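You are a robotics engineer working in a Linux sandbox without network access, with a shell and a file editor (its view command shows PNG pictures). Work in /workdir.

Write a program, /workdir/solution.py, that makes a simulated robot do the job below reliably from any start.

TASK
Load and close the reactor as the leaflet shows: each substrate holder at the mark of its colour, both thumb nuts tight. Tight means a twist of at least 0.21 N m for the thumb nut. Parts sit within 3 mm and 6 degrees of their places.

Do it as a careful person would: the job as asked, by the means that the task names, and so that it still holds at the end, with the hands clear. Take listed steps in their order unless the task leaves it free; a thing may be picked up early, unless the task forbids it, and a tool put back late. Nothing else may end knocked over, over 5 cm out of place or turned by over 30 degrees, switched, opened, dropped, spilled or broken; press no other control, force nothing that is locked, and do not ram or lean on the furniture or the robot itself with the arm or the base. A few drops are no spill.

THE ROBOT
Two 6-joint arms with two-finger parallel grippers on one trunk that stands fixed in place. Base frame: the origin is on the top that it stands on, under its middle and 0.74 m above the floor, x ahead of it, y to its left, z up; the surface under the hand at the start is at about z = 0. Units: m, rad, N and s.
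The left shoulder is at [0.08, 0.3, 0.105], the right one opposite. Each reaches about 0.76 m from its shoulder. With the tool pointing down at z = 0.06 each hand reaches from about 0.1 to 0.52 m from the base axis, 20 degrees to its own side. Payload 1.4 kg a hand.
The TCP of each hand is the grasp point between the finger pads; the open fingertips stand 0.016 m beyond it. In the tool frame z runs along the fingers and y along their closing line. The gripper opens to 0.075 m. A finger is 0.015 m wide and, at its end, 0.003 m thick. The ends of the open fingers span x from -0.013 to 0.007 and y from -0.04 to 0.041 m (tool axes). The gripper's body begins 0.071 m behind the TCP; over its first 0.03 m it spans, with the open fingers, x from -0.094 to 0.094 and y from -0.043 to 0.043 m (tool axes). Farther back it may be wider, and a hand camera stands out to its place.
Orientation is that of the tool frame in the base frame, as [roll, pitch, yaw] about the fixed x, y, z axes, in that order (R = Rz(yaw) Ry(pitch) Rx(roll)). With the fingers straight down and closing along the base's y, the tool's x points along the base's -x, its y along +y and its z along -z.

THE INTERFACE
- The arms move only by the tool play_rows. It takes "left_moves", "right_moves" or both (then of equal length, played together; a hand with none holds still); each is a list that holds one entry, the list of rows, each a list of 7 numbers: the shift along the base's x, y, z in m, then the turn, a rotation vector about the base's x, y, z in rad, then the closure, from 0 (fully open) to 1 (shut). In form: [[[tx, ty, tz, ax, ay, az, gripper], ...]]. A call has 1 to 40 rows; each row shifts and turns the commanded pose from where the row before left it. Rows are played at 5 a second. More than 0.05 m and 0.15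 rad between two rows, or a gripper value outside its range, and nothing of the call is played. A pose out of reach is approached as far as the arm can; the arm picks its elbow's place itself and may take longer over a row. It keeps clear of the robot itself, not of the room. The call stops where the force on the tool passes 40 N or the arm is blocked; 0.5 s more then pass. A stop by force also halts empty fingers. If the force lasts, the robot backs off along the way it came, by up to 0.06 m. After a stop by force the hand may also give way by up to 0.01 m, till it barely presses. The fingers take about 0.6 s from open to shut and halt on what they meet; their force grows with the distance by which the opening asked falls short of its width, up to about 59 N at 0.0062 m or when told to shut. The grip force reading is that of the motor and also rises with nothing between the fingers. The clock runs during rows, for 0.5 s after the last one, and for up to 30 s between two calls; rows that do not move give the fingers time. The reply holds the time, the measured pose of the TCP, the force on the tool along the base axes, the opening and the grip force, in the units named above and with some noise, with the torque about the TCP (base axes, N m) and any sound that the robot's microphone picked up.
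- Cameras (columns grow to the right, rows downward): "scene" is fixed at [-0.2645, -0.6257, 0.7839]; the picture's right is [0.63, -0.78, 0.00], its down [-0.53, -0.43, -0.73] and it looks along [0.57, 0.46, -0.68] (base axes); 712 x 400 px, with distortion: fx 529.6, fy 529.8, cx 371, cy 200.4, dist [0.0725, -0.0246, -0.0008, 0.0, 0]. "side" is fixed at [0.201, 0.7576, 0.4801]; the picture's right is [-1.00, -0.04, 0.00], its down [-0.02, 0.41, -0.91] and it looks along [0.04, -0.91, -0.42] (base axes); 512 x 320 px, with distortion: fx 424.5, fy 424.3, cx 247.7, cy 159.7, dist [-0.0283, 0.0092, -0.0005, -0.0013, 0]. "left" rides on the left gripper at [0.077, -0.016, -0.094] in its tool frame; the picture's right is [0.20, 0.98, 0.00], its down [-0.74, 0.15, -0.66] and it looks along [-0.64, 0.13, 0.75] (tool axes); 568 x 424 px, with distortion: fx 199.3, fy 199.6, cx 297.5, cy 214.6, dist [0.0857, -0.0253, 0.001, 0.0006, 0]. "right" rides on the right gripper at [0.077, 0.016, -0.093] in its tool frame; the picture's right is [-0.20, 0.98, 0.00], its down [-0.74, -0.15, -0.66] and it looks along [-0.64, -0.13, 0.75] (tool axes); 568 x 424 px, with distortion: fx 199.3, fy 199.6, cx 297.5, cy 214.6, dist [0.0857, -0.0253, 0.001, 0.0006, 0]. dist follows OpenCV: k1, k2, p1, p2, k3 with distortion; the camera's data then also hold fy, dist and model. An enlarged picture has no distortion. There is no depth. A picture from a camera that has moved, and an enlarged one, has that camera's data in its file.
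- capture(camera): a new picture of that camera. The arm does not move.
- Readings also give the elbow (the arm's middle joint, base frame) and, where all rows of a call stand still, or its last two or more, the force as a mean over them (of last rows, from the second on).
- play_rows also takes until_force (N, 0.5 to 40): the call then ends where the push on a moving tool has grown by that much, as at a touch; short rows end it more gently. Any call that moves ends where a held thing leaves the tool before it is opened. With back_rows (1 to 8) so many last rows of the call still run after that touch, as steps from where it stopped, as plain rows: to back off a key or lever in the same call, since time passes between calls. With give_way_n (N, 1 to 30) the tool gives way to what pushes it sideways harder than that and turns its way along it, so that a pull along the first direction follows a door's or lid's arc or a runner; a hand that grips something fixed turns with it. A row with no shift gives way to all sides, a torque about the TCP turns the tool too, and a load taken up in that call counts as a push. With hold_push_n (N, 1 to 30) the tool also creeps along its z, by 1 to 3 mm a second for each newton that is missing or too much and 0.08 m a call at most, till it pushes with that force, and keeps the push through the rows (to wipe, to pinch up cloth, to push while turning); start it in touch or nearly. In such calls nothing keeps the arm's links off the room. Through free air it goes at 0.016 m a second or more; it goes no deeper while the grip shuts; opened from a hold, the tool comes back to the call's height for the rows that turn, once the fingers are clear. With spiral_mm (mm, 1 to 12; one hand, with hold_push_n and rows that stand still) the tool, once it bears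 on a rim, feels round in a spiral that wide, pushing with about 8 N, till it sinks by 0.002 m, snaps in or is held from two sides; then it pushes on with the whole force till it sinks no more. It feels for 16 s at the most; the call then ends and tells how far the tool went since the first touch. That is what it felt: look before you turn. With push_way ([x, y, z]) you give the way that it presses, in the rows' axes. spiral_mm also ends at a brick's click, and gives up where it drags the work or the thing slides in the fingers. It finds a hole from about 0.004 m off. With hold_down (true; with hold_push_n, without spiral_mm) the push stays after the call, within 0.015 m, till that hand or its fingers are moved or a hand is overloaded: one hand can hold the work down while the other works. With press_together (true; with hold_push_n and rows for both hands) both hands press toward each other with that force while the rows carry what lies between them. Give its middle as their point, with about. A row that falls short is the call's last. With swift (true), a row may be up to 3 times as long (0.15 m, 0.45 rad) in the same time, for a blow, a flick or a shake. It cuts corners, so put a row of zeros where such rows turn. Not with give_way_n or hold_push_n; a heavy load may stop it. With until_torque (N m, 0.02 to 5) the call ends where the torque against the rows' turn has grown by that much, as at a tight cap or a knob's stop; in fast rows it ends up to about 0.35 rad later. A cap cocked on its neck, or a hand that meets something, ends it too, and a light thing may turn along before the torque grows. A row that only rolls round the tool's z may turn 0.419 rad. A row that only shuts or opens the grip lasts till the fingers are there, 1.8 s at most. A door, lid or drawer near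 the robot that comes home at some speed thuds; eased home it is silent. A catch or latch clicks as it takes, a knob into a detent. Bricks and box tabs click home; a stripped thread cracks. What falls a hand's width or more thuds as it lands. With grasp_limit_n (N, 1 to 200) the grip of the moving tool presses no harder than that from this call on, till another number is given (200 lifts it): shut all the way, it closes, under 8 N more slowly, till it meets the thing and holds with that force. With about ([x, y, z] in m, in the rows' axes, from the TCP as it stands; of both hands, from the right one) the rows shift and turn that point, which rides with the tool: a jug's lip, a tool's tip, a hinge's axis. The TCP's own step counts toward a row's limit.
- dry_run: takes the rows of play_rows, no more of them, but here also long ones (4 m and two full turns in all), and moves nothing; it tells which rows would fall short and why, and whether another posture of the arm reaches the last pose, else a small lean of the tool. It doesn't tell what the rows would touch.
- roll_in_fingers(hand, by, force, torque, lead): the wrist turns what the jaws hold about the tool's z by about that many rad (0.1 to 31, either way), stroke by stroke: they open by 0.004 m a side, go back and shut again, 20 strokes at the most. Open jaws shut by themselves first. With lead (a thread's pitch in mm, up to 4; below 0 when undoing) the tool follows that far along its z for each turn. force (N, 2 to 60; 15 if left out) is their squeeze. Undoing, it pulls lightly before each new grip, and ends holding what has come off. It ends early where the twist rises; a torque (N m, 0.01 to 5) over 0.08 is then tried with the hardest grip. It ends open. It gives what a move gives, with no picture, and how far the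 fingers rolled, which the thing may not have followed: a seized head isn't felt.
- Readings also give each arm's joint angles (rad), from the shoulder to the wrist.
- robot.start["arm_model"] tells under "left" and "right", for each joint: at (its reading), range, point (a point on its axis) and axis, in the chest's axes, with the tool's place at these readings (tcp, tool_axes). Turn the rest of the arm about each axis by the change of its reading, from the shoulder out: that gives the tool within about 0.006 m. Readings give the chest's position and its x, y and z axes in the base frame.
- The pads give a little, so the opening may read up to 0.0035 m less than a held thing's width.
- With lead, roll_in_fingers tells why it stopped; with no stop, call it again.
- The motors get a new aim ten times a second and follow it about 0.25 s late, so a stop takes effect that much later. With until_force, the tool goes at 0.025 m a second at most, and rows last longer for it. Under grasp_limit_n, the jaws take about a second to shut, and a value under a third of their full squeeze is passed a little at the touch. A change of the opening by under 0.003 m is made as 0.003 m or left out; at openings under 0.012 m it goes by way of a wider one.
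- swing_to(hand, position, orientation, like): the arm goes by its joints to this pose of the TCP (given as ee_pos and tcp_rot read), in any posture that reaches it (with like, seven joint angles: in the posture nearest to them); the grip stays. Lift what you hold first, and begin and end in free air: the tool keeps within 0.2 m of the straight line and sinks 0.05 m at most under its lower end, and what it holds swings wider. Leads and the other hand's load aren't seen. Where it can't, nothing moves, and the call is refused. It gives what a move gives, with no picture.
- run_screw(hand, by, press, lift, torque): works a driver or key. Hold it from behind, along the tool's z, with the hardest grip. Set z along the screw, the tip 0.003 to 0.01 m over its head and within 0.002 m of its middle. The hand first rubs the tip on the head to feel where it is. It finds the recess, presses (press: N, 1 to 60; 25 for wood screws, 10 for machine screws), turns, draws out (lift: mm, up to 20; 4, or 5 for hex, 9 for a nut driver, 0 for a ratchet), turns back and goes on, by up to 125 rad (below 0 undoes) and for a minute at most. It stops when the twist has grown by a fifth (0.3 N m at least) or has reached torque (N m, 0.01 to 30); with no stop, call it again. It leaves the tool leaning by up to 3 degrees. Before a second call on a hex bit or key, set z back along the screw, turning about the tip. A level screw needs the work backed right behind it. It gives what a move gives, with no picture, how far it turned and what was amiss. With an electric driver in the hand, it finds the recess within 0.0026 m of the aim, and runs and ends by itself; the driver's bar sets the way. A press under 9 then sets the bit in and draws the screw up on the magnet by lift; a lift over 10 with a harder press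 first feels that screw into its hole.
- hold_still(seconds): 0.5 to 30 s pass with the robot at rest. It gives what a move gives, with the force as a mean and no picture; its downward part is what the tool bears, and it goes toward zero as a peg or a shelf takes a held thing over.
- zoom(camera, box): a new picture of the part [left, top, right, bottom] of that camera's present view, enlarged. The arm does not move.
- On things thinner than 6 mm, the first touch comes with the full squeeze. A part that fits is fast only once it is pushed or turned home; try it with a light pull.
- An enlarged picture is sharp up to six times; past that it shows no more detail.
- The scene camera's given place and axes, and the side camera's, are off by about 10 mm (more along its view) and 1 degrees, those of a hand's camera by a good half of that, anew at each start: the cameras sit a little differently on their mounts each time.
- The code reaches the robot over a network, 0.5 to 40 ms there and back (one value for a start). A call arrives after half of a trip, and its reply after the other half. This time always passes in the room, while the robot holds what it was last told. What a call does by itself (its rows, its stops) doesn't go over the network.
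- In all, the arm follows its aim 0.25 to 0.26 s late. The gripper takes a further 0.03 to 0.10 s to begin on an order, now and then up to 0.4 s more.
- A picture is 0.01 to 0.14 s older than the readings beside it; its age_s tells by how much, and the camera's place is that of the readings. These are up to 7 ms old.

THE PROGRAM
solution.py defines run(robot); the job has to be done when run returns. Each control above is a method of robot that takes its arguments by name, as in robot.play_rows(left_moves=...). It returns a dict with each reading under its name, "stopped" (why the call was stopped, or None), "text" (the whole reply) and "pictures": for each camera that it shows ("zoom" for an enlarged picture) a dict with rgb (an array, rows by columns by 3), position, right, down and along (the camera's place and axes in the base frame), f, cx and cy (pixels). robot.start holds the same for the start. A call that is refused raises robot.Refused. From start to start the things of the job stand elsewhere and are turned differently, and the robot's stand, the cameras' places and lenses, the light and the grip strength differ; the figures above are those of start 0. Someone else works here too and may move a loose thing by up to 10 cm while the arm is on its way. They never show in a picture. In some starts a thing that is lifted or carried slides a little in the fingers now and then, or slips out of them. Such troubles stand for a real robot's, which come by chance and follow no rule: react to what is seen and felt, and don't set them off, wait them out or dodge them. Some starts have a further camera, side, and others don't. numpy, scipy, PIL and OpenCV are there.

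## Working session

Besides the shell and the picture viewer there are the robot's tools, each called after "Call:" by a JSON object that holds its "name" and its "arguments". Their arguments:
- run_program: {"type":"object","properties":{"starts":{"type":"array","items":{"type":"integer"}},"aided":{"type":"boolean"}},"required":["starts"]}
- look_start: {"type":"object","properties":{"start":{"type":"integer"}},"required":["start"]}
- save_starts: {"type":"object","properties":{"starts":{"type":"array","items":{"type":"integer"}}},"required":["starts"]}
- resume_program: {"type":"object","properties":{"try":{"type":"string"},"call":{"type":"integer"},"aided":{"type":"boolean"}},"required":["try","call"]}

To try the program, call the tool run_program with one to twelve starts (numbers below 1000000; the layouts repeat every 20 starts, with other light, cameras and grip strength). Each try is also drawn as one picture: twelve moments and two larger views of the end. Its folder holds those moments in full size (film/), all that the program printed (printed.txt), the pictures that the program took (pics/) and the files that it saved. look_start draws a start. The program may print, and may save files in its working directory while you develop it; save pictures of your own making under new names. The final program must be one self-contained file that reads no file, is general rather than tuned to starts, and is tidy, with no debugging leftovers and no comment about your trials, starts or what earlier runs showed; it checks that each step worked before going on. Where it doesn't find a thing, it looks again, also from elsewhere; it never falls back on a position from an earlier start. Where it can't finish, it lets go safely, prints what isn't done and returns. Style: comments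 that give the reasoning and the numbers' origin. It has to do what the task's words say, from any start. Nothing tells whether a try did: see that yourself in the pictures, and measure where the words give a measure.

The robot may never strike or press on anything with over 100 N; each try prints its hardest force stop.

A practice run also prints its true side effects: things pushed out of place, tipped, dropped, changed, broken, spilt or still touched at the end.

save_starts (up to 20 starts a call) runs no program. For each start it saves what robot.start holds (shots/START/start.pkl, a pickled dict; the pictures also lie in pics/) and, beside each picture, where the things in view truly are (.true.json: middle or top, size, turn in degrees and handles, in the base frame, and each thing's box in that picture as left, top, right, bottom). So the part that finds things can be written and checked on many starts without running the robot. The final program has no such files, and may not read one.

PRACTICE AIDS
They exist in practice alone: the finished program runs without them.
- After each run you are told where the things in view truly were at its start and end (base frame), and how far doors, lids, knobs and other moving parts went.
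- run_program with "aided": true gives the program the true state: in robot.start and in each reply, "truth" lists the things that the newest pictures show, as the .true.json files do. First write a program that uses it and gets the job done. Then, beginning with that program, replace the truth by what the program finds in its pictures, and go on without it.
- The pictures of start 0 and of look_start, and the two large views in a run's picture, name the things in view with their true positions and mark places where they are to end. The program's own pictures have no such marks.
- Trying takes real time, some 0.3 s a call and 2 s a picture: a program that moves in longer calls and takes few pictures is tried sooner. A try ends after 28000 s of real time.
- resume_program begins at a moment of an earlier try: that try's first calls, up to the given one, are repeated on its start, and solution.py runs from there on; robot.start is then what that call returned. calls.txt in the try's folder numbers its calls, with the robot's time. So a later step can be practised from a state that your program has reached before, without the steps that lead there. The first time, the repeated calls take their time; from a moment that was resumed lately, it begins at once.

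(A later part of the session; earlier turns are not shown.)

```bash
cd /workdir && cat src/05_dbg.py src/10_geom.py src/20_shape.py src/25_models.py
```

```text
import pickle, time  #DBG
_dbg_file = [None]  #DBG
_clock = [0, 0]  #DBG
def dbg(*words):  #DBG
    import numpy  #DBG
    numpy.set_printoptions(precision=2, suppress=True, linewidth=220)  #DBG
    if _dbg_file[0] is None: return  #DBG
    print(f'[{_clock[0]} {_clock[1]:.0f}s]', *[f'{w:.4g}' if isinstance(w, float) else w for w in words], file=_dbg_file[0], flush=True)  #DBG
def keep(name, thing):  #DBG
    if _dbg_file[0] is not None:  #DBG
        with open('kept.pkl', 'ab') as f: pickle.dump((name, _clock[0], thing), f)  #DBG
class Log:  #DBG
    def __init__(s, robot):  #DBG
        s._r = robot; s.start = robot.start; s.Refused = robot.Refused; s._f = open('log.pkl', 'wb'); s._n = 0  #DBG
        _dbg_file[0] = open('dbg.txt', 'w'); s.truth = robot.start.get('truth'); s._put('start', {}, robot.start)  #DBG
    def _put(s, name, kw, r):  #DBG
        d = dict(r); d['pictures'] = {c: {k: v for k, v in p.items() if k != 'rgb'} for c, p in r.get('pictures', {}).items()}  #DBG
        _clock[:] = s._n, r.get('time', _clock[1]); s.last = r  #DBG
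        if r.get('truth'): s.truth = r['truth']  #DBG
        pickle.dump((s._n, name, kw, d, time.time()), s._f); s._f.flush(); s._n += 1  #DBG
        extra = [x for x in r['text'].split('\n') if x and not x.startswith(('left_', 'right_', 'time:', 'chest ')) and 'allow a turn' not in x]  #DBG
        if name not in ('zoom', 'capture') and (extra or r.get('stopped')): dbg('REPLY', name, r.get('stopped'), extra)  #DBG
    def __getattr__(s, name):  #DBG
        def f(**kw):  #DBG
            r = getattr(s._r, name)(**kw); s._put(name, kw, r); return r  #DBG
        return f  #DBG
import functools
import itertools
import math

import cv2
import numpy as np
from scipy.spatial import ConvexHull, cKDTree

MM = 0.001
DEG = math.pi / 180
EX, EY, UP = np.eye(3)
CHANCE = np.random.default_rng(0)  # views and detours are found by sampling


# ---------------------------------------------------------------------------------------------
# Rigid motions
# ---------------------------------------------------------------------------------------------

def rot(vector):
    """Rotation matrix of a rotation vector."""
    return cv2.Rodrigues(np.asarray(vector, float))[0]


def rotvec(matrix):
    """Rotation vector of a rotation matrix (OpenCV rounds very small turns to zero)."""
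    sine = 0.5 * np.array([matrix[2, 1] - matrix[1, 2], matrix[0, 2] - matrix[2, 0],
                           matrix[1, 0] - matrix[0, 1]])
    if np.trace(matrix) > 2.9999:
        return sine
    return cv2.Rodrigues(np.ascontiguousarray(matrix))[0].ravel()


def norm(vector):
    return float(np.linalg.norm(vector))


def unit(vectors):
    return vectors / np.maximum(np.linalg.norm(vectors, axis=-1, keepdims=True), 1e-12)


def wrap(angle):
    return (angle + math.pi) % (2 * math.pi) - math.pi


def heading(vector):
    return math.atan2(vector[1], vector[0])


def angle_between(a, b):
    return math.acos(np.clip(unit(a) @ unit(b), -1, 1))


def turn_onto(a, b):
    """The shortest rotation that takes direction a to direction b."""
    axis = np.cross(a, b)
    if norm(axis) < 1e-9:
        axis = np.cross(a, [0.6, 0.8, 0.01])
    return rot(unit(axis) * angle_between(a, b))


def pose(rotation=np.eye(3), at=(0, 0, 0)):
    frame = np.eye(4)
    frame[:3, :3], frame[:3, 3] = rotation, at
    return frame


def inverse(frame):
    return pose(frame[:3, :3].T, -frame[:3, 3] @ frame[:3, :3])


def apply(frame, points):
    return np.asarray(points) @ frame[:3, :3].T + frame[:3, 3]


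def shifted(frame, shift):
    return pose(frame[:3, :3], frame[:3, 3] + shift)


def moved(frame, step):
    """The frame shifted by step[:3] and turned by step[3:] about its own origin (base axes)."""
    return pose(rot(step[3:]) @ frame[:3, :3], frame[:3, 3] + step[:3])


def step_between(a, b):
    """The step that moves frame a to frame b."""
    return np.concatenate([b[:3, 3] - a[:3, 3], rotvec(b[:3, :3] @ a[:3, :3].T)])


# ---------------------------------------------------------------------------------------------
# Shapes: the edges that a camera can see, and convex solids for hiding and collision tests
# ---------------------------------------------------------------------------------------------

class Solid:
    """A convex solid, kept as the planes that bound it."""

    def __init__(self, corners):
        self.corners = np.asarray(corners, float)
        planes = np.unique(ConvexHull(self.corners).equations.round(6), axis=0)
        self.normals, self.offsets = planes[:, :3], planes[:, 3]
        self.middle = (self.corners.min(0) + self.corners.max(0)) / 2
        self.radius = np.linalg.norm(self.corners - self.middle, axis=1).max()

    def distance(self, points):
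        """A lower bound of each point's distance; below zero inside."""
        return (points @ self.normals.T + self.offsets).max(1)

    def skin(self, spacing):
        """Points that cover the surface."""
        ticks = [np.linspace(low, high, math.ceil((high - low) / spacing) + 1)
                 for low, high in zip(self.corners.min(0), self.corners.max(0))]
        grid = np.stack(np.meshgrid(*ticks), -1).reshape(-1, 3)
        heights = grid @ self.normals.T + self.offsets
        onto = grid - heights.max(1, keepdims=True) * self.normals[heights.argmax(1)]
        near = (np.abs(heights.max(1)) < spacing / 2) & (self.distance(onto) < 0.2 * MM)
        return np.vstack([onto[near], self.corners])

    def hides(self, eye, points, grow):
        """Which lines of sight pass through the solid, grown by that much?"""
        sight = points - eye
        off_line = np.linalg.norm(np.cross(unit(sight), self.middle - eye), axis=1)
        near = off_line < self.radius + 2 * abs(grow)
        if near.any():
            start = self.normals @ eye + self.offsets - grow
            rate = sight[near] @ self.normals.T + 1e-15
            cut = -start / rate
            enter = np.where(rate < 0, cut, 0).max(1)
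            leave = np.where(rate > 0, cut, 1).min(1)
            near[near] = np.maximum(enter, 0) < np.minimum(leave, 1)
        return near


class Shape:
    """Points on edges, each with its direction, the normals of the two faces that meet there
    and the weight that it has where both faces show (on the outline it weighs 1).
    The builders take millimetres."""

    def __init__(self, spacing):
        self.spacing = spacing
        self.edges = np.zeros((0, 13))
        self.solids = []
        self.mouth = None

    def skin(self):
        return np.vstack([solid.skin(np.clip(solid.radius / 8, 2.5 * MM, 5 * MM)) for solid in self.solids])

    def corners(self):
        return np.vstack([solid.corners for solid in self.solids])

    def edge(self, a, b, normal_1, normal_2, crease):
        count = max(1, round(norm(b - a) / self.spacing))
        points = a + np.outer((np.arange(count) + 0.5) / count, b - a)
        rest = np.concatenate([unit(b - a), normal_1, normal_2, [crease]])
        self.edges = np.vstack([self.edges, np.hstack([points * MM, np.tile(rest, (count, 1))])])

    def loft(self, rings, creases, upright_crease):
        """Edges of the surface through level rings. They run up the outside and down a hole;
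        level faces adjoin the first and the last one."""
        rings = np.asarray(rings, float)
        onward = np.roll(rings, -1, axis=1)
        faces = unit(np.cross(onward[:-1] - rings[:-1], rings[1:] - rings[:-1]))
        level = np.tile(UP * np.sign(rings[-1, 0, 2] - rings[0, 0, 2]), (1, rings.shape[1], 1))
        faces = np.concatenate([-level, faces, level])
        for i, j in np.ndindex(rings.shape[:2]):
            if creases[i] is not None:
                self.edge(rings[i, j], onward[i, j], faces[i, j], faces[i + 1, j], creases[i])
            if i and upright_crease is not None:
                self.edge(rings[i - 1, j], rings[i, j], faces[i, j - 1], faces[i, j], upright_crease)

    @staticmethod
    def ring(radius, z, x, sides):
        angles = (np.arange(sides) + 0.5) * 2 * math.pi / sides
        return np.c_[x + radius * np.cos(angles), radius * np.sin(angles), np.full(sides, z)]

    def drum(self, radius, low, high, x=0.0, bevel=0.0, sides=48):
        if bevel:
            profile = [(radius - bevel, low), (radius, low + bevel),
                       (radius, high - bevel), (radius - bevel, high)]
            creases = [0, 0.3, 0.3, 0]
        else:
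            profile, creases = [(radius, low), (radius, high)], [1, 1]
        self.loft([self.ring(r, z, x, sides) for r, z in profile], creases, 0)
        corners = [self.ring(r, z, x, min(sides, 16)) for r, z in profile]
        self.solids.append(Solid(np.vstack(corners) * MM))
        return self

    def box(self, half_x, half_y, low, high, crease=1.0):
        rings = [[(i * half_x, j * half_y, z) for i, j in ((1, 1), (-1, 1), (-1, -1), (1, -1))]
                 for z in (low, high)]
        self.loft(rings, [crease, crease], crease / 3)
        self.solids.append(Solid(np.vstack(rings) * MM))
        return self

    def outline(self, corners, normal):
        """A closed figure on a flat face."""
        corners = np.asarray(corners, float)
        for a, b in zip(corners, np.roll(corners, -1, axis=0)):
            self.edge(a, b, normal, normal, 1.0)
        return self

    def hole(self, radius, z, facing=1, x=0.0):
        return self.outline(self.ring(radius, z, x, 48 if radius > 8 else 24), UP * facing)

    def well(self, radius, floor, mouth):
        self.mouth = np.array([radius, floor, mouth]) * MM
        return self.hole(radius, floor).hole(radius, mouth)


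# All sizes were measured with the hand cameras. The block's frame lies on the table under its
# middle, with x through the bores and the colour marks on its -y side.
BLOCK_TOP = 56.2 * MM
STUD_TOP = 116 * MM
BORES = (-56 * MM, 0.0, 56 * MM)
STUDS = (-98 * MM, 98 * MM)
MARK_Y = -29.5 * MM
BOARD_TOP = 8 * MM
COLOURS = ('blue', 'orange', 'green')


def block_shape():
    top = BLOCK_TOP / MM
    shape = Shape(3).box(120, 50, 0, 10.2, crease=0.3).box(110.1, 35.2, 10.2, top)
    for x in np.array(BORES) / MM:
        shape.hole(18.35, top, x=x)
        shape.outline([(x - 14, -35.2, top), (x + 14, -35.2, top), (x + 14, -24, top),
                       (x - 14, -24, top)], UP)
    for x in np.array(STUDS) / MM:
        shape.drum(4, top - 0.8, STUD_TOP / MM, x, bevel=0.8, sides=24)
    return shape


BLOCK = block_shape()


class Kind:
    """A kind of part. Its frame lies in its middle, with z pointing up once it is in the reactor.
    In mm: its width between the fingers; how far these reach down it; and the height of its
    underside as it begins to enter, and when it is home. It can be held at so many turns about z."""

    def __init__(self, name, shape, width, bite, entry, seat, turns=36):
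        self.name, self.shape, self.turns = name, shape, np.arange(turns) * 2 * math.pi / turns
        self.width, self.bite, self.entry, self.seat = np.array([width, bite, entry, seat]) * MM
        self.half = shape.corners[:, 2].max()


LINER = Kind('liner', Shape(2.5).drum(18.12, -26, 26, bevel=1.2).well(14.08, -22, 24.8), 36, 12, 56.2, 20)
HOLDER = Kind('holder', Shape(2).drum(12.82, -30, -22.8, bevel=0.8).drum(11.8, 14.1, 30, bevel=0.8), 24, 9, 72, 24)
LID = Kind('lid', Shape(2.5).drum(22.12, -12.5, 12.5, bevel=0.9), 44, 14, 72, 65)
BAR = Kind('clamp bar', Shape(3).box(113.8, 16.9, -3.3, 3.3).hole(5.1, 3.5, x=-98).hole(5.1, 3.5, x=98),
           34, 8, 116, 90, turns=2)
SPRING = Kind('spring pack', Shape(1.5).drum(11, -6, 6).hole(5.6, 6).hole(5.6, -6, facing=-1), 22, 9, 116, 97)
NUT = Kind('thumb nut', Shape(1.5).drum(16, -4, 8.5, sides=12).drum(9, -8.5, -4).hole(4.35, 8.5)
           .hole(4.35, -8.5, facing=-1), 31, 11, 116, 109, turns=12)

FULL_OPENING = 75 * MM
FINGERTIP = 16 * MM
# Sections of a finger from its root to its tip, in mm and tool axes:
# z, least x, most x, and how far its inner and outer faces lie beyond half the opening.
FINGER = ((-46, -60.6, 7, 3.1, 22.2), (-11, -28.9, 7, 0.8, 7.65), (16, -5, 7, 0, 2.85))


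@functools.lru_cache(maxsize=64)
def hand_shape(opening):
    """The fingers' outline, and solids for the fingers, their wings and the rail."""
    shape, half = Shape(1.5), opening / MM / 2
    boxes = [((-90, 8), (-55, 55), (-90, -52))]
    for side in (1, -1):
        rings = []
        for z, back, front, inner, outer in FINGER:
            low, high = sorted((side * (half + inner), side * (half + outer)))
            rings.append([(front, high, z), (back, high, z), (back, low, z), (front, low, z)])
        shape.loft(rings, [None, 0, 0], 0)
        shape.solids += [Solid(np.vstack(pair) * MM) for pair in zip(rings, rings[1:])]
        boxes.append(((-94, 8), (side * (half + 3), side * (half + 27)), (-72, -45)))
    shape.solids += [Solid(np.array(list(itertools.product(*box))) * MM) for box in boxes]
    return shape
```

```bash
cd /workdir && cat src/30_fit.py
```

```text
# ---------------------------------------------------------------------------------------------
# Fitting shapes to the edges in pictures
# ---------------------------------------------------------------------------------------------

class Body:
    """A shape at a pose in the base frame."""

    def __init__(self, shape, frame):
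        self.shape, self.frame = shape, frame

    @property
    def at(self):
        return self.frame[:3, 3]

    @property
    def axis(self):
        return self.frame[:3, 2]

    @property
    def corners(self):
        return apply(self.frame, self.shape.corners)

    def hides(self, eye, points, grow):
        back = inverse(self.frame)
        eye, points = apply(back, eye), apply(back, points)
        hidden = np.zeros(len(points), bool)
        for solid in self.shape.solids:
            hidden |= solid.hides(eye, points, grow)
        return hidden

    def edges_in(self, view, others=()):
        """Points, directions (both in the body's axes) and weights of the edges in view."""
        edges = self.shape.edges
        sight = unit(apply(inverse(self.frame), view.at) - edges[:, :3])
        first, second = (sight * edges[:, 6:9]).sum(1), (sight * edges[:, 9:12]).sum(1)
        # A crease next to a face that is seen edge-on can't be told from the outline.
        weights = np.where(first * second < 0, 1.0, edges[:, 12] * (np.minimum(first, second) > 0.1))
        if self.shape.mouth is not None:  # the floor of a well shows only through its mouth
            radius, floor, mouth = self.shape.mouth
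            passing = edges[:, :2] + sight[:, :2] * (mouth - floor) / np.maximum(sight[:, 2:], 1e-3)
            weights[np.isclose(edges[:, 2], floor) & (np.linalg.norm(passing, axis=1) > radius - MM)] = 0
        edges, weights = edges[weights > 0], weights[weights > 0]
        points = apply(self.frame, edges[:, :3])
        shown = view.contains(points)
        for body in [self] * (len(self.shape.solids) > 1) + [other for other in others if other is not self]:
            grow = -0.15 * MM if body is self else 0.7 * MM
            shown[shown] = ~body.hides(view.at, points[shown], grow)
        return edges[shown, :3], edges[shown, 3:6], weights[shown]


class Part(Body):
    def __init__(self, kind, frame, colour=None):
        super().__init__(kind.shape, frame)
        self.kind, self.colour = kind, colour
        self.name = f'{colour} {kind.name}' if colour else kind.name


class View:
    """A picture without distortion; frame holds its right, down and along axes and its place."""

    def __init__(self, picture, frame):
        self.rgb = picture['rgb']
        self.focal = picture['f']
        self.centre = np.array([picture['cx'], picture['cy']]) - 0.5  # given from the pixels' corner
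        self.size = np.array(self.rgb.shape[1::-1])
        self.frame = frame
        # A lens blurs light, not grey levels: only in light does an edge keep its place.
        self.light = cv2.GaussianBlur(self.rgb.astype(np.float32) ** 2, (0, 0), 0.8)

    @property
    def at(self):
        return self.frame[:3, 3]

    def project(self, points):
        local = (points - self.at) @ self.frame[:3, :3]
        return self.focal * local[..., :2] / np.maximum(local[..., 2:], MM) + self.centre

    def rays(self, pixels):
        flat = (np.asarray(pixels) - self.centre) / self.focal
        return unit(flat @ self.frame[:3, :2].T + self.frame[:3, 2])

    def on_level(self, pixels, height):
        rays = self.rays(pixels)
        return self.at + rays * (height - self.at[2]) / np.minimum(rays[..., 2:], -1e-3)

    def contains(self, points, border=4):
        pixels = self.project(points)
        return ((pixels > border) & (pixels < self.size - 1 - border)).all(-1)

    def pixels_per_metre(self, point):
        return self.focal / max((point - self.at) @ self.frame[:3, 2], 0.03)

    def sample(self, pixels, image=None):
        return cv2.remap(self.light if image is None else image, pixels.astype(np.float32), None,
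                         cv2.INTER_LINEAR, borderMode=cv2.BORDER_REPLICATE)

    def edge_normals(self, points, directions):
        """Pixels of edge points, the edges' normals in the picture, and by how many pixels each
        edge moves across itself per metre that its point moves."""
        pixels = self.project(points)
        along = unit(self.project(points + 1e-4 * directions) - pixels)
        normals = along[:, ::-1] * [1, -1]
        depth = (points - self.at) @ self.frame[:3, 2]
        rate = np.c_[self.focal * normals, -((pixels - self.centre) * normals).sum(1)]
        return pixels, normals, rate @ self.frame[:3, :3].T / depth[:, None]

    def nearest_edges(self, pixels, normals, reach):
        """Offset of the likeliest edge along each normal, and how distinct it is (0 to 1)."""
        steps = np.arange(-math.ceil(reach) - 2, math.ceil(reach) + 3)
        line = pixels[:, None] + steps[:, None] * normals[:, None]
        aside = 1.5 * (normals[:, ::-1] * [1, -1])[:, None]
        left, middle, right = (self.sample(line + k * aside) for k in (-1, 0, 1))
        profile = (left + middle + right) / 3
        across = np.linalg.norm(profile[:, 2:] - profile[:, :-2], axis=2) / 2
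        lengthwise = np.linalg.norm(right - left, axis=2)[:, 2:-2] / 3
        before, here, after = across[:, :-2], across[:, 1:-1], across[:, 2:]
        # Grain gives slopes of about 1 grey level a pixel; an edge that runs askew counts less.
        slope = (here - 1.5 * lengthwise) / (2 * np.sqrt(profile[:, 2:-2].mean(2) + 25))
        slope = np.maximum(slope - 0.7, 0) * ((here >= before) & (here > after))
        distinct = slope / (slope + 3)
        best = (distinct * np.exp(-0.7 * (steps[2:-2] / reach) ** 2)).argmax(1)
        pick = np.arange(len(pixels)), best
        bend = np.minimum(before[pick] - 2 * here[pick] + after[pick], -1e-6)
        fine = np.clip(0.5 * (before[pick] - after[pick]) / bend, -0.5, 0.5)
        return steps[2:-2][best] + fine, distinct[pick]


def leeway(shift, turn, axes=np.eye(3)):
    """Inverse covariance of a pose from its spreads (one number, or one for each of the axes)."""
    both = np.kron(np.eye(2), axes)
    return both @ np.diag(np.concatenate([np.ones(3) * shift, np.ones(3) * turn]) ** -2.0) @ both.T


def fit(views, bodies, free, reaches, others=()):
    """Move the views and bodies in free ({thing: leeway}) until the bodies' edges lie on those
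    in the pictures. Edges are sought within each of the reaches (m) in turn.
    Returns the covariance of each pose that was moved."""
    slot = {thing: slice(6 * i, 6 * i + 6) for i, thing in enumerate(free)}
    expected = {thing: thing.frame for thing in free}
    scene = list(bodies) + list(others)
    for reach in reaches:
        matches = []
        for view, body in itertools.product(views, bodies):
            points, directions, weights = body.edges_in(view, scene)
            if len(points) < 6:
                continue
            pixels, normals, _ = view.edge_normals(apply(body.frame, points),
                                                   directions @ body.frame[:3, :3].T)
            width = np.clip(reach * view.pixels_per_metre(body.at), 1.5, 60)
            offsets, distinct = view.nearest_edges(pixels, normals, width)
            matches.append((view, body, points, directions, pixels + offsets[:, None] * normals,
                            weights * distinct, width))
        for tighten in (1.0, 0.5, 0.3):
            matrix, vector = np.zeros((6 * len(free),) * 2), np.zeros(6 * len(free))
            for thing, weight in free.items():
                matrix[slot[thing], slot[thing]] = weight
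                vector[slot[thing]] = weight @ step_between(thing.frame, expected[thing])
            for view, body, points, directions, found, weights, width in matches:
                points = apply(body.frame, points)
                pixels, normals, rate = view.edge_normals(points, directions @ body.frame[:3, :3].T)
                misses = ((found - pixels) * normals).sum(1)
                rows = np.zeros((len(points), len(vector)))
                for thing, sign in ((body, 1), (view, -1)):
                    if thing in slot:
                        rows[:, slot[thing]] = sign * np.c_[rate, np.cross(points - thing.at, rate)]
                # Neighbouring points share their errors, so each counts as good to 1.5 pixels only.
                trust = weights / (1 + (misses / (tighten * width)) ** 2) ** 2 / max(1.5, width / 3) ** 2
                matrix += rows.T @ (rows * trust[:, None])
                vector += rows.T @ (misses * trust)
            step = np.linalg.solve(matrix, vector)
            for thing in free:
                thing.frame = moved(thing.frame, step[slot[thing]])
    covariance = np.linalg.inv(matrix)
    return {thing: covariance[slot[thing], slot[thing]] for thing in free}


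def support(view, body, others=(), within=0.6 * MM):
    """The share of the body's visible edges that the picture bears out, and their number."""
    points, directions, weights = body.edges_in(view, others)
    if len(points) < 6:
        return 0.0, 0
    pixels, normals, _ = view.edge_normals(apply(body.frame, points), directions @ body.frame[:3, :3].T)
    width = max(1.2, within * view.pixels_per_metre(body.at))
    offsets, distinct = view.nearest_edges(pixels, normals, width)
    borne_out = np.minimum(2.5 * distinct, 1) * (np.abs(offsets) < width)
    return float(borne_out @ weights / weights.sum()), len(points)
```

```bash
cd /workdir && cat src/40_arm.py
```

```text
# ---------------------------------------------------------------------------------------------
# The arms
# ---------------------------------------------------------------------------------------------

class Trouble(Exception):
    """A step did not work; the caller looks again and tries anew."""


class Halted(Trouble):
    """The robot ended a move before its last row."""


def turns_about(axis, point, angles):
    """Frames (one for each angle) that turn about base axis 0, 1 or 2 through a point."""
    i, j = (axis + 1) % 3, (axis + 2) % 3
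    frames = np.tile(np.eye(4), np.shape(angles) + (1, 1))
    frames[..., i, i] = frames[..., j, j] = np.cos(angles)
    frames[..., j, i] = np.sin(angles)
    frames[..., i, j] = -frames[..., j, i]
    frames[..., :3, 3] = point - frames[..., :3, :3] @ point
    return frames


def spread(frames, points):
    """The points (n x 3) as carried by each of the frames."""
    return np.asarray(points) @ np.swapaxes(frames[..., :3, :3], -1, -2) + frames[..., None, :3, 3]


def squared_up(axes):
    """The rotation matrix nearest to three rounded axes."""
    u, _, v = np.linalg.svd(np.array(axes, float).T)
    return u @ v


class Linkage:
    """Kinematics of an arm as its motors read it. All methods also take stacks of poses."""

    JOINTS = [0, 1, 3, 4, 5, 6]  # the third of the seven readings is a dummy
    # In this posture the joints' axes lie along the base's z, y, y, y, x and z.
    SQUARE = np.array([0, 0, 1, 1, 1, 0]) * math.pi / 2
    AXES = (2, 1, 1, 1, 0, 2)

    def __init__(self, start, name):
        model = start['arm_model'][name]
        at, points, axes, self.range = (np.array(model[key], float)[self.JOINTS]
                                        for key in ('at', 'point', 'axis', 'range'))
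        frame = pose(squared_up(start['chest axes']), start['chest position'])
        self.points, self.signs = np.zeros((6, 3)), np.zeros(6)
        for i in range(6):
            self.points[i] = apply(frame, points[i])
            self.signs[i] = np.sign((frame[:3, :3] @ axes[i])[self.AXES[i]])
            turn = rot(unit(axes[i]) * (self.SQUARE[i] - at[i]))
            frame = frame @ pose(turn, points[i] - turn @ points[i])
        self.square_tool = frame @ pose(squared_up(model['tool_axes']), model['tcp'])
        self.wrist = np.append(self.points[5, :2], self.points[4, 2])  # where the last two axes meet
        self.bones = np.diff(self.flat(np.vstack([self.points[:4], self.wrist])))

    @staticmethod
    def flat(points):
        """Points in the arm's plane as z + ix, which a turn about y multiplies by exp(i angle)."""
        return points[..., 2] + 1j * points[..., 0]

    def links(self, joints):
        angles = (joints - self.SQUARE) * self.signs
        turns = (turns_about(self.AXES[i], self.points[i], angles[..., i]) for i in range(6))
        return list(itertools.accumulate(turns, np.matmul))

    def forward(self, joints):
        return self.links(joints)[-1] @ self.square_tool

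    def backward(self, tools):
        """Joint angles with the elbow up; not a number where the arm is too short."""
        motion = tools @ inverse(self.square_tool)
        wrist = spread(motion, [self.wrist])[..., 0, :] - self.points[0]
        swing = np.arctan2(wrist[..., 1], wrist[..., 0])
        motion = turns_about(2, self.points[0], -swing) @ motion
        pitch = np.arctan2(motion[..., 0, 2], motion[..., 2, 2])
        tilt = -np.arcsin(np.clip(motion[..., 1, 2], -1, 1))
        roll = np.arctan2(motion[..., 1, 0], motion[..., 1, 1])
        _, upper, lower, cuff = self.bones
        aim = self.flat(spread(motion, [self.wrist])[..., 0, :] - self.points[1]) - cuff * np.exp(1j * pitch)
        cosine = (abs(aim) ** 2 - abs(upper) ** 2 - abs(lower) ** 2) / abs(2 * upper * lower)
        bend = np.arccos(np.clip(cosine, -1, 1)) - np.angle(lower / upper)
        lift = np.angle(aim / (upper + lower * np.exp(1j * bend)))
        angles = np.stack([swing, lift, bend, pitch - lift - bend, tilt, roll], -1)
        return np.where(np.abs(cosine)[..., None] < 1, angles * self.signs + self.SQUARE, np.nan)

    def rates(self, joints, point):
        """Shift of a point on the hand, and the hand's turn, per radian of each joint (6 x 6)."""
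        columns = []
        for i, link in enumerate(self.links(joints)):
            axis = link[:3, self.AXES[i]] * self.signs[i]
            columns.append(np.append(np.cross(axis, point - apply(link, self.points[i])), axis))
        return np.array(columns).T

    def spare(self, joints):
        """How far (rad) the arm is from the nearest end of a joint's range, or from losing a degree
        of freedom: at the ends of the third and fifth joints, and with the wrist over its foot."""
        spare = np.minimum(joints - self.range[:, 0], self.range[:, 1] - joints)
        spare[..., [2, 4]] -= 0.25
        pitches = np.cumsum(((joints - self.SQUARE) * self.signs)[..., :4] * [0, 1, 1, 1], -1)
        wrist = np.exp(1j * pitches) @ self.bones
        return np.nan_to_num(np.minimum(spare.min(-1), np.angle(wrist) - 0.2), nan=-1.0)


class Arm:
    """One arm with its hand and camera. Poses given to it and by it are true ones: its readings
    are corrected by 18 errors (a zero for each joint, a step of the base, a step of the tool)."""

    ERROR_SPREAD = np.repeat([0.025, 0.05, 8 * MM, 0.006, 1 * MM, 0.005], 3)
    # A sliding joint trails its command by DRAG (rad), on top of a trim for the arm's sag that is
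    # learnt as it moves. At rest it sticks harder, and so it starts with a jump of about 0.006 rad.
    DRAG = np.array([4.5, 14, 7, 9.5, 10.5, 6.5]) * 0.001
    STIFFNESS = np.array([80, 80, 80, 10, 10, 10])  # N m per rad

    def __init__(self, robot, name):
        self.robot, self.name = robot, name
        self.linkage = Linkage(robot.start, name)
        self.errors, self.trim = np.zeros(18), np.zeros(6)
        self.drift = np.eye(4)  # what the errors leave unexplained at the place where the hand works
        self.closure = 0.0
        self.held, self.grip = None, None  # a part in the fingers, and its pose in the tool's frame
        self.take_readings(robot.start)
        self.command = self.joints
        picture = robot.start['pictures'][name]
        camera = pose(squared_up([picture[key] for key in ('right', 'down', 'along')]), picture['position'])
        self.mount = self.nominal_mount = inverse(self.linkage.forward(self.joints)) @ camera

    def take_readings(self, reply):
        self.joints = np.array(reply[self.name + '_joint angles'])[Linkage.JOINTS]
        self.opening = reply[self.name + '_width']
        self.force = np.array(reply[self.name + '_contact_force'])
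        self.torque = np.array(reply[self.name + '_moment'])

    def corrections(self):
        return self.drift @ moved(np.eye(4), self.errors[6:12]), moved(np.eye(4), self.errors[12:])

    def tool_at(self, joints):
        base, tip = self.corrections()
        return base @ self.linkage.forward(joints + self.errors[:6]) @ tip

    def joints_for(self, tools):
        base, tip = self.corrections()
        return self.linkage.backward(inverse(base) @ tools @ inverse(tip)) - self.errors[:6]

    def error_rates(self, joints):
        """The camera's step per unit of each error (6 x 18)."""
        tool = self.tool_at(joints)
        axes, camera = tool[:3, :3], (tool @ self.mount)[:3, 3]
        rates = np.zeros((6, 18))
        rates[:, :6] = self.linkage.rates(joints + self.errors[:6], camera - self.errors[6:9])
        rates[:, 6:12], rates[:, 12:] = np.eye(6), np.kron(np.eye(2), axes)
        rates[:3, 9:12] = np.cross(np.eye(3), camera).T
        rates[:3, 15:] = np.cross(axes.T, camera - tool[:3, 3]).T
        return rates

    @property
    def tool(self):
        return self.tool_at(self.joints)

    def hand(self):
        return Body(hand_shape(max(self.opening, 0.0)), self.tool)

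    def balls(self, joints):
        """Centres and radii of balls that enclose the arm: five for its foot and upper arm,
        five for the forearm and wrist, five for the hand and its camera."""
        links, points = self.linkage.links(joints + self.errors[:6]), self.linkage.points
        centres = [spread(links[0], points[:1]), spread(links[1], np.linspace(points[1], points[2], 4)),
                   spread(links[2], np.linspace(points[2], points[3], 5)[1:]),
                   spread(links[3], [points[4] + 0.015 * EX]),
                   spread(links[5] @ self.linkage.square_tool,
                          [(-0.044, 0, -0.165), (-0.044, 0, -0.115), (-0.044, 0, -0.062),
                           (-0.008, 0, -0.012), self.mount[:3, 3] + [0.006, 0, -0.007]])]
        radii = [0.06, 0.055, 0.04, 0.04, 0.06, 0.045, 0.045, 0.045, 0.05, 0.05, 0.045, 0.045, 0.075, 0.04, 0.025]
        return np.concatenate(centres, axis=-2) + self.errors[6:9], np.array(radii)

    def rows_needed(self, path, shift, turn):
        """For each leg of a path of the joints, the rows it takes at so many metres or radians a row."""
        tools = self.linkage.forward(path)
        steps = np.array([step_between(a, b) for a, b in zip(tools, tools[1:])]).reshape(-1, 2, 3)
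        return (np.linalg.norm(steps, axis=2) / [shift, turn]).max(1) + 1e-9

    def play(self, commands, in_touch=False, **options):
        """Command the joint angles in turn, one a row."""
        commands = np.clip(commands, *(self.linkage.range + [0.004, -0.004]).T)
        if (self.linkage.spare(commands) <= 0).any():
            raise Trouble(f'the {self.name} arm cannot reach there')
        corners = np.vstack([self.command, commands])
        commands = np.vstack([np.linspace(a, b, math.ceil(rows) + 1)[1:]
                              for a, b, rows in zip(corners, commands, self.rows_needed(corners, 0.047, 0.143))])
        dragged = [self.joints]
        for command in commands - self.trim:
            dragged.append(np.clip(dragged[-1], command - self.DRAG, command + self.DRAG))
        for first in range(0, len(commands), 40):
            batch = commands[first:first + 40]
            tools = self.linkage.forward(np.vstack([self.command, batch]))
            rows = [step_between(a, b).tolist() + [self.closure] for a, b in zip(tools, tools[1:])]
            reply = self.robot.play_rows(**{self.name + '_moves': [rows]}, **options)
            self.take_readings(reply)
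            self.command = batch[-1]
            if reply['stopped'] or 'out of reach' in reply['text']:
                self.command = self.joints
                raise Halted(f"the {self.name} arm stopped: {reply['stopped'] or 'out of reach'}")
        if not in_touch:
            slid = np.ptp(dragged, axis=0) > 0.003
            self.trim = np.clip(self.trim + 0.7 * slid * (dragged[-1] - self.joints), -0.04, 0.04)
        return reply

    def follow(self, waypoints, pace=0.035):
        """Go through the joint angles at up to pace metres a row, easing in and out."""
        corners = [self.command] + list(waypoints)
        path = np.vstack([np.linspace(a, b, 20) for a, b in zip(corners, corners[1:])])
        rows = np.maximum(self.rows_needed(path, pace, 0.135), np.abs(np.diff(path, axis=0)).max(1) / 0.135)
        done = np.append(0, np.cumsum(rows))
        self.drift = np.eye(4)
        shares = np.cumsum([0.4] + [1] * max(0, math.ceil(done[-1] - 1.2)) + [0.6, 0.2, 0])
        self.play(np.array([np.interp(shares / shares[-1] * done[-1], done, joint) for joint in path.T]).T)
        for _ in range(3):  # a wrist joint may still be under way
            if (np.abs(self.command - self.joints)[3:] > self.DRAG[3:] + 0.015).any():
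                dbg('  waiting', (self.command - self.joints) * 1e3)  #DBG
                self.play([self.command] * 2)
                self.trim[3:] = np.clip(self.trim[3:], -0.01, 0.01)

    def within_reach(self, tool):
        """Joint angles for the pose, leant outward about the TCP as far as the wrist needs."""
        across = unit(np.cross(tool[:3, 3] - self.linkage.points[0], UP))
        joints = self.joints_for(np.array([moved(tool, np.append([0, 0, 0], across * lean * DEG))
                                           for lean in range(50)]))
        reached = self.linkage.spare(joints) > 0.025
        if not reached.any():
            raise Trouble(f'the {self.name} arm cannot reach there')
        return joints[reached.argmax()]

    def steer(self, path, in_touch=False, push=0.0, **options):
        """Take the joints along the path, leading each by its drag. At the end the lead is taken
        off, since a joint on the verge of sliding is shaken loose by the next one that moves.
        To push down (N), each joint is led further by as much as that force bends it."""
        path = np.vstack([self.joints, path])
        moving = np.ptp(path, axis=0) > 0.0025
        leads = moving * self.DRAG * np.sign(np.diff(path, axis=0))
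        bent = path - np.array([push * self.linkage.rates(joints, self.linkage.forward(joints)[:3, 3])[2]
                                for joints in path]) / self.STIFFNESS
        ready = np.linspace(self.command - self.trim, bent[0] + 0.8 * leads[0], 3)[1:]
        commands = np.vstack([ready, bent[1:] + leads, bent[-1] + leads[-1], bent[-1] + 0.2 * leads[-1]])
        self.play(commands + self.trim, in_touch or push > 0, **options)
        dbg('  steer', len(path), 'left', (path[-1] - self.joints) * 1e3, step_between(self.tool, self.tool_at(path[-1]))[:3] * 1e3, 'trim', (self.trim * 1e3).round(), 'F', self.force, self.torque)  #DBG

    def glide(self, tool, pace=6 * MM, **how):
        """Go straight to the pose at up to pace metres a row."""
        start = self.tool
        step = step_between(start, tool)
        count = math.ceil(max(norm(step[:3]) / pace, norm(step[3:]) / 0.05, 2))
        self.steer([self.within_reach(moved(start, share * step))
                    for share in np.arange(1, count + 1) / count], **how)

    def settle(self, tool, tolerance, patience=4):
        """Go to the pose, and correct until the readings put the TCP that close."""
        for _ in range(patience):
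            self.glide(tool)
            if norm(tool[:3, 3] - self.tool[:3, 3]) < tolerance:
                break

    def shift(self, point, step, **how):
        """Move so that a point that rides on the tool makes the step."""
        self.glide(moved(pose(at=point), step) @ pose(at=-point) @ self.tool, **how)

    def wiggle(self, point, step, push):
        """Make the step while twisting to and fro about the vertical through the point.
        Friction then works against the twist, and hardly against the push."""
        start = pose(at=-point) @ self.tool
        self.steer([self.within_reach(moved(pose(rot(UP * 0.15 * math.sin(4 * math.pi * share)), point),
                                            share * step) @ start)
                    for share in np.linspace(0, 1, 17)[1:]], push=push)

    def rates(self, point):
        return self.linkage.rates(self.joints + self.errors[:6], point)

    def nudge(self, point, step, turning):
        """Shift the point level (and turn it about the vertical) by less than the joints' jumps.
        Only the light wrist joints move, and each backs off first, so that it is already sliding
        when it gets to its goal. That repeats to 0.5 mm."""
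        rates, change = self.rates(point), np.zeros(6)
        wanted, wrist = ([0, 1, 5], [3, 4, 5]) if turning else ([0, 1], [3, 4])
        change[wrist] = np.linalg.solve(rates[np.ix_(wanted, wrist)], step[wanted])
        goal = self.joints + change
        back = goal + (np.abs(change) > 0.0012) * np.where(rates[2] > 0.02, 0.018, -0.018)  # never downward
        self.steer(np.vstack([(self.joints + back) / 2, np.linspace(back, goal, 4)]))

    def dip_way(self, point):
        """The point's step for each metre that the shoulder alone lowers it."""
        rate = self.rates(point)[:, 1]
        return rate / -rate[2]

    def dip(self, point, depth):
        """Lower the point by the shoulder alone. That lies about as high as the work, so the way is
        nearly straight down, and friction holds all other joints where they are."""
        goal = self.joints - np.eye(6)[1] * depth / self.rates(point)[2, 1]
        self.steer(np.linspace(self.joints, goal, 4)[1:], in_touch=True)

    def set_fingers(self, opening, squeeze=200):
        self.closure = float(np.clip(1 - opening / FULL_OPENING, 0, 1))
        reply = self.play([self.command] * 3, grasp_limit_n=squeeze)
        dbg('  fingers', opening, self.opening, reply[self.name + '_finger_force'])  #DBG

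    def look(self, points=None, margin=0.0):
        """A view from the hand's camera, enlarged to the points and margin metres around them."""
        whole = self.robot.start['pictures'][self.name]
        size = np.array(whole['rgb'].shape[1::-1])
        low, high = np.zeros(2), size
        if points is not None:
            local = apply(inverse(self.tool @ self.mount), points)
            local[:, 2] = np.maximum(local[:, 2], 0.03)
            flat = np.clip(local[:, :2] / local[:, 2:], -1.5, 1.5)
            square = (flat ** 2).sum(1, keepdims=True)
            bulge = 1 + whole['dist'][0] * square + whole['dist'][1] * square ** 2
            pixels = whole['f'] * flat * bulge + [whole['cx'], whole['cy']]
            around = whole['f'] * margin * np.sqrt(1 + square) / local[:, 2:]
            low, high = np.maximum((pixels - around).min(0), 0), np.minimum((pixels + around).max(0), size)
            half = np.maximum(high - low, size / 6) / 2  # past six times there is no more detail
            middle = np.clip((low + high) / 2, half, size - half)
            low, high = middle - half, middle + half
        box = [int(round(edge)) for edge in (*low, *high)]
        view = View(self.robot.zoom(camera=self.name, box=box)['pictures']['zoom'], self.tool @ self.mount)
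        view.hand = self.hand()
        keep('view', (self.name, view.frame, view.hand.frame, self.opening))  #DBG
        return view
```

```bash
cd /workdir && cat src/45_room.py src/50_see.py src/60_survey.py
```

```text
# ---------------------------------------------------------------------------------------------
# Keeping clear
# ---------------------------------------------------------------------------------------------

PARKED = np.array([-0.7, -0.35, 1.65, 1.45, math.pi / 2, 0])  # drawn back, and swung to its own side


class Room:
    """What one arm has to keep clear of: the table, a cloud of points, and the robot itself."""

    def __init__(self, arm, other, cloud):
        self.arm, self.tree = arm, cKDTree(cloud, balanced_tree=False)
        centres, radii = other.balls(PARKED)
        trunk = np.linspace([0, 0, 0], [-0.04, 0, 0.6], 9)  # the post between the arms
        self.other = np.vstack([centres, trunk]), np.append(radii, [0.1] * len(trunk))

    def gap(self, points, radii=0.0, horizon=0.03):
        """Least distance of each set of points (or balls) from things, up to the horizon."""
        distance = self.tree.query(points, distance_upper_bound=horizon + np.max(radii))[0]
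        return np.minimum((np.minimum(distance, points[..., 2]) - radii).min(-1), horizon)

    def arm_gap(self, joints, with_fingers=True):
        """Least gap around the arm in each posture. Without the fingers, it is left to the caller
        to look at these and at what they hold more closely."""
        centres, radii = self.arm.balls(joints)
        checked = list(range(6, 15)) if with_fingers else [6, 7, 8, 9, 10, 11, 14]
        gaps = [self.gap(centres[..., checked, :], radii[checked])]
        if with_fingers and self.arm.held:
            skin = self.arm.held.shape.skin
            load = spread(self.arm.tool_at(joints) @ self.arm.grip, skin[::len(skin) // 60])
            gaps.append(self.gap(load, 4 * MM))
            centres, radii = np.concatenate([centres, load], -2), np.append(radii, [4 * MM] * load.shape[-2])

        def between(first, others, other_radii):
            apart = np.linalg.norm(centres[..., first:, None, :] - others[..., None, :, :], axis=-1)
            return (apart - radii[first:, None] - other_radii).min((-1, -2))

        return np.min(gaps + [between(1, *self.other), between(11, centres[..., :5, :], radii[:5])], axis=0)

    def route(self, goal, margin=0.02):
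        """Joint angles to go through on the way to the goal, or None."""
        start, linkage = self.arm.command, self.arm.linkage
        ends = np.array([start, goal])
        end_gaps, end_balls = self.arm_gap(ends), self.arm.balls(ends)[0]

        def is_clear(waypoints):
            path = np.vstack([np.linspace(a, b, 2 + int(np.abs(b - a).max() / 0.04))
                              for a, b in zip([start] + waypoints, waypoints)])
            # The ends may lie closer to things than the margin; then the gap has to open steadily.
            away = np.linalg.norm(self.arm.balls(path)[0][:, None] - end_balls, axis=-1).max(-1)
            needed = np.minimum((end_gaps - 2 * MM + 0.25 * away).min(1), margin)
            return (linkage.spare(path) > 0).all() and (self.arm_gap(path) >= needed).all()

        def raised(joints, size):  # the shoulder leans back and the forearm comes up
            change = size * CHANCE.uniform([-0.3, -1, -0.8, -0.8, -0.5, -0.5], [0.3, 0.1, 0.3, 0.2, 0.5, 0.5])
            return np.clip(joints + change, linkage.range[:, 0] + 0.02, linkage.range[:, 1] - 0.02)

        if is_clear([goal]):
            return [goal]
        for size in np.linspace(0.1, 1.0, 40):
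            for detour in ([raised((start + goal) / 2, size)], [raised(start, size), raised(goal, size)]):
                if is_clear(detour + [goal]):
                    return detour + [goal]
        return None

    def go_to_first(self, goals):
        """Move to the first of the postures to which there is a way."""
        for goal in goals[:6]:
            waypoints = self.route(goal)
            if waypoints:
                return self.arm.follow(waypoints)
        raise Trouble(f'no clear way for the {self.arm.name} arm')

    def viewpoints(self, points, distances, slants, margin=0.025, count=15000):
        """Clear postures that show the points, and the camera's frame in each. The camera's
        distance and its slant from the vertical lie in the given ranges."""
        def axes_about(z, hint):
            x = unit(np.cross(hint, z))
            return np.stack([x, np.cross(z, x), z], -1)

        bearing, slant = CHANCE.uniform(0, 2 * math.pi, count), CHANCE.uniform(*slants, count)
        outward = np.c_[np.sin(slant) * np.cos(bearing), np.sin(slant) * np.sin(bearing), np.cos(slant)]
        # The fingers fill the middle of the picture's lower half, so the aim lies in the upper one.
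        aim = unit(CHANCE.uniform([-0.6, -0.6, 1], [0.6, -0.2, 1], (count, 3)))
        cameras = np.tile(np.eye(4), (count, 1, 1))
        cameras[:, :3, :3] = (axes_about(-outward, CHANCE.normal(size=(count, 3)))
                              @ axes_about(aim, EY).swapaxes(1, 2))
        cameras[:, :3, 3] = (points.min(0) + points.max(0)) / 2 + outward * CHANCE.uniform(*distances, (count, 1))
        joints = self.arm.joints_for(cameras @ inverse(self.arm.mount))
        # Near a stretched elbow or a folded wrist the arm is slow to come to rest.
        good = (self.arm.linkage.spare(joints) > 0.03) & (joints[:, 2] > 0.9) & (np.sin(joints[:, 4]) > 0.55)
        good[good] = self.arm_gap(joints[good]) >= margin
        local = (points - cameras[:, None, :3, 3]) @ cameras[:, :3, :3]
        across, down = np.moveaxis(local[..., :2] / np.maximum(local[..., 2:], MM), -1, 0)
        shown = good * ((np.abs(across) < 1.2) & (down > -0.92) & (down < 0.1)).mean(1)
        good &= shown >= 0.95 * shown.max()
        return joints[good], cameras[good]


# ---------------------------------------------------------------------------------------------
# Finding things in a picture
# ---------------------------------------------------------------------------------------------

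COARSE_TO_FINE = [12 * MM, 12 * MM, 8 * MM, 5 * MM, 3 * MM, 2 * MM, 1 * MM, 0.7 * MM, 0.4 * MM]
# Hue range (degrees) and least saturation of the paints on the marks and caps.
PAINTS = {'blue': (200, 245, 0.4), 'orange': (5, 32, 0.62), 'green': (105, 160, 0.38)}


def refit(views, body, loose, reach, others, good=0.85, tries=7):
    """Fit the body where it is thought to be and, unless the views bear that out well, also from
    places around. Returns the support of the best pose, in which the body is left."""
    expected, best = body.frame, (-1.0, None)
    reaches = [step for step in COARSE_TO_FINE if step <= reach]
    for offset in np.vstack([np.zeros(3), Shape.ring(0.8 * reach, 0, 0, 6)])[:tries]:
        body.frame = shifted(expected, offset)
        fit(views, [body], {body: loose}, reaches, others)
        shares, counts = np.array([support(view, body, others) for view in views]).T
        step = step_between(expected, body.frame)
        share = shares @ counts / max(counts.sum(), 20) * (step @ loose @ step < 30)
        best = max(best, (share, body.frame), key=lambda found: found[0])
        if best[0] > good:
            break
    share, body.frame = best
    return share


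def paint_masks(rgb):
    hue, saturation, value = cv2.split(cv2.cvtColor(cv2.blur(rgb, (3, 3)).astype(np.float32), cv2.COLOR_RGB2HSV))
    return {colour: (hue > low) & (hue < high) & (saturation > least) & (value > 45)
            for colour, (low, high, least) in PAINTS.items()}


def block_guesses(view):
    """Poses of the block that would put two of its marks on painted spots in the view."""
    spots = []
    for colour, mask in paint_masks(view.rgb).items():
        _, _, stats, middles = cv2.connectedComponentsWithStats(mask.astype(np.uint8))
        for area, pixel in zip(stats[1:, cv2.CC_STAT_AREA], middles[1:]):
            place = view.on_level(pixel, BLOCK_TOP)
            if 80 < area / (view.pixels_per_metre(place) * MM) ** 2 < 1500:  # a mark has 310 mm2 on top
                spots.append((colour, place))
    guesses = []
    for (first, a), (second, b), (third, c) in itertools.permutations(spots, 3):
        length, crooked = norm(c - a) / (BORES[2] - BORES[0]), norm((a + c) / 2 - b)
        if len({first, second, third}) == 3 and 0.7 < length < 1.4 and crooked < 10 * MM:
            turn = rot(UP * heading(c - a))
            middle = view.at + ((a + b + c) / 3 - view.at) / length
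            guesses.append(pose(turn, middle - turn @ [0, MARK_Y, BLOCK_TOP]))
    return guesses


def find_block(view, expected=(), others=()):
    """The block as the view shows it, with the covariance of its pose; or None."""
    best, best_share = None, 0.6
    for frame in list(expected) + block_guesses(view):
        block = Body(BLOCK, frame)
        block.covariance = fit([view], [block], {block: leeway(0.02, 0.1)}, COARSE_TO_FINE,
                               [view.hand, *others])[block]
        share, count = support(view, block, [view.hand, *others])
        if share > best_share and count > 200:
            best, best_share = block, share
    dbg('block share', best_share)  #DBG
    return best


def mark_colours(view, block):
    """For each bore, the share of its mark that shows each of the paints (3 x 3)."""
    patch = np.array(list(itertools.product((-9, -3, 3, 9), (-2, 2), (0,)))) * MM + [0, MARK_Y, BLOCK_TOP]
    pixels = np.array([view.project(apply(block.frame, patch + x * EX)) for x in BORES])
    masks = paint_masks(view.rgb)
    return np.stack([view.sample(pixels, masks[colour].astype(np.float32)).mean(1) for colour in COLOURS], 1)


# ---------------------------------------------------------------------------------------------
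# The workplace: what is known of it, and how it is surveyed
# ---------------------------------------------------------------------------------------------

# The part of the table that the arms reach, in cells of 1 cm.
CELL = 0.01
GRID = np.stack(np.meshgrid(np.arange(0, 0.8, CELL), np.arange(-0.85, 0.85, CELL), [0.0], indexing='ij'),
                -1)[:, :, 0]
CLUTTER = 0.13  # the hands start over the things, at about this height


def disc(middle, radius):
    return middle + np.vstack([Shape.ring(r * radius, 0, 0, 12) for r in (0.5, 1)])


class Workplace:
    def __init__(self, robot):
        self.robot = robot
        self.arms = [Arm(robot, 'left'), Arm(robot, 'right')]
        self.block, self.colours = None, None
        self.boards, self.parts = [], []
        # Heights of what is not known by its shape. Until the table has been seen, anything may
        # stand under the hands and, rising steeply as the leaflet does, behind them.
        self.heaps = np.clip(1.9 * (GRID[..., 0] - 0.43), CLUTTER, 0.3)

    def other(self, arm):
        return self.arms[1 - self.arms.index(arm)]

    def bodies(self, without=()):
        held = [arm.held for arm in self.arms]
        return [body for body in [self.block] + self.boards + self.parts
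                if body and body not in held and body not in without]

    def room(self, arm, without=()):
        heaps = (GRID + self.heaps[..., None] * UP)[self.heaps > 0]
        skins = [apply(body.frame, body.shape.skin) for body in self.bodies(without)]
        return Room(arm, self.other(arm), np.vstack([heaps] + skins))

    def park(self, arm):
        """Draw the arm back and up, and swing it to its own side."""
        if np.abs(arm.command - PARKED).max() > 0.05:
            self.room(arm).go_to_first([PARKED])

    def fit_fingers(self, arm, views):
        """Find how the camera sits on the hand, from the fingers in its pictures."""
        hand = Body(arm.hand().shape, np.eye(4))
        for view in views:
            view.frame = arm.nominal_mount
        fit(views, [hand], {hand: leeway(0.01, 0.01)}, COARSE_TO_FINE + [0.5 * MM])
        dbg('fingers', [support(view, hand) for view in views], step_between(np.eye(4), hand.frame) * 1e3)  #DBG
        arm.mount = inverse(hand.frame) @ arm.nominal_mount

    def solve_errors(self, sightings):
        """The arms' errors and the block's place that best explain the sightings: tuples of an
        arm, its joints, the block in its camera's frame, and that pose's covariance.
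        Returns each sighting's misfit in standard deviations."""
        prior = np.concatenate([Arm.ERROR_SPREAD, Arm.ERROR_SPREAD, [1, 1, 10]]) ** -2.0
        unmodelled = np.linalg.inv(leeway(0.7 * MM, 0.004))
        for tolerance in (100, 100, 30, 10, 5, 5):
            matrix = np.diag(prior)
            vector = -prior * np.concatenate([arm.errors for arm in self.arms] + [np.zeros(3)])
            misfits = []
            for arm, joints, seen, covariance in sightings:
                camera = arm.tool_at(joints) @ arm.mount
                rates = arm.error_rates(joints)
                rates[:3] += np.cross(rates[3:].T, camera[:3, :3] @ seen[:3, 3]).T
                rows = np.zeros((6, 39))
                first = 18 * self.arms.index(arm)
                rows[:, first:first + 18] = rates
                rows[[0, 1, 5], [36, 37, 38]] = -1  # the block stands flat on the table
                miss = step_between(camera @ seen, self.block.frame)
                weight = np.linalg.inv(covariance + unmodelled)
                misfits.append(math.sqrt(miss @ weight @ miss))
                weight /= 1 + (misfits[-1] / tolerance) ** 2
                matrix += rows.T @ weight @ rows
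                vector += rows.T @ weight @ miss
            step = np.linalg.solve(matrix, vector)
            for arm, change in zip(self.arms, step[:36].reshape(2, 18)):
                arm.errors = arm.errors + change
            self.block.frame = moved(self.block.frame, np.array([*step[36:38], 0, 0, 0, step[38]]))
        return np.array(misfits)

    def seek_block(self, arm):
        """Look over the table, from its middle outward, until the block shows."""
        for y in (0.0, -0.2, 0.2, -0.1, 0.1, -0.35, 0.35, 0.0, -0.2):
            room, area = self.room(arm), disc(np.array([0.32, y, BLOCK_TOP]), 0.14)
            postures, _ = room.viewpoints(area, (0.28, 0.42), (15 * DEG, 55 * DEG))
            if len(postures):
                room.go_to_first(postures[np.abs(postures - arm.command).sum(1).argsort()])
                block = find_block(arm.look(area, 0.06))
                if block:
                    self.block = Body(BLOCK, pose(rot(UP * heading(block.frame[:3, 0])), block.at * [1, 1, 0]))
                    return
        raise Trouble('the reactor block is nowhere to be seen')

    def calibrate(self, views_each=11):
        """Learn the arms' errors by looking at the block in postures as unlike as possible."""
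        sightings, paint = [], np.zeros((3, 3))
        self.block = None
        for arm in reversed(self.arms):
            self.park(self.other(arm))
            if not self.block:
                self.seek_block(arm)
            visited, finger_views, count = [arm.command], [], 0
            while count < views_each:
                if len(visited) > 2 * views_each:
                    raise Trouble(f'the {arm.name} camera does not make out the block')
                room = self.room(arm)
                postures, _ = room.viewpoints(self.block.corners, (0.2, 0.42), (5 * DEG, 58 * DEG))
                novelty = np.linalg.norm((postures[:, None] - visited) * [2, 2, 2, 1, 1, 0.6], axis=2).min(1)
                room.go_to_first(postures[(0.15 * np.abs(postures - arm.command).max(1) - novelty).argsort()])
                visited.append(arm.command)
                if len(finger_views) < 4:
                    finger_views.append(arm.look(apply(arm.tool, [(0, 0.06, 0.016), (0, -0.06, 0.016),
                                                                  (-0.04, 0, -0.03)]), 0.02))
                    self.fit_fingers(arm, finger_views)
                view = arm.look(self.block.corners, 0.04 if count < 3 else 0.012)
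                block = find_block(view, [self.block.frame])
                if block:
                    count += 1
                    dbg(arm.name, 'sighting off', step_between(self.block.frame, block.frame) * 1e3)  #DBG
                    paint += mark_colours(view, block)
                    sightings.append((arm, arm.joints, inverse(view.frame) @ block.frame, block.covariance))
                    misfits = self.solve_errors(sightings)
        dbg('misfits', misfits, 'paint', paint, [arm.errors * 1e3 for arm in self.arms], self.block.at)  #DBG
        if np.median(misfits) > 6:
            raise Trouble('the sightings of the block disagree')
        order = max(itertools.permutations(range(3)), key=lambda order: paint[range(3), order].sum())
        self.colours = [COLOURS[i] for i in order]

    def overview(self, middle, radius=0.15, slants=(0, 25 * DEG)):
        """A view from above of a round patch of the table."""
        arm = self.arms[0 if middle[1] > 0 else 1]
        self.park(self.other(arm))
        room, area = self.room(arm), disc(middle, radius)
        postures, cameras = room.viewpoints(area, (0.26, 0.36), slants)
        slant = np.arccos(unit(cameras[:, :3, 3] - middle)[:, 2])
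        room.go_to_first(postures[(slant + 0.05 * np.abs(postures - arm.command).sum(1)).argsort()])
        return arm.look(area, 0.01)
```

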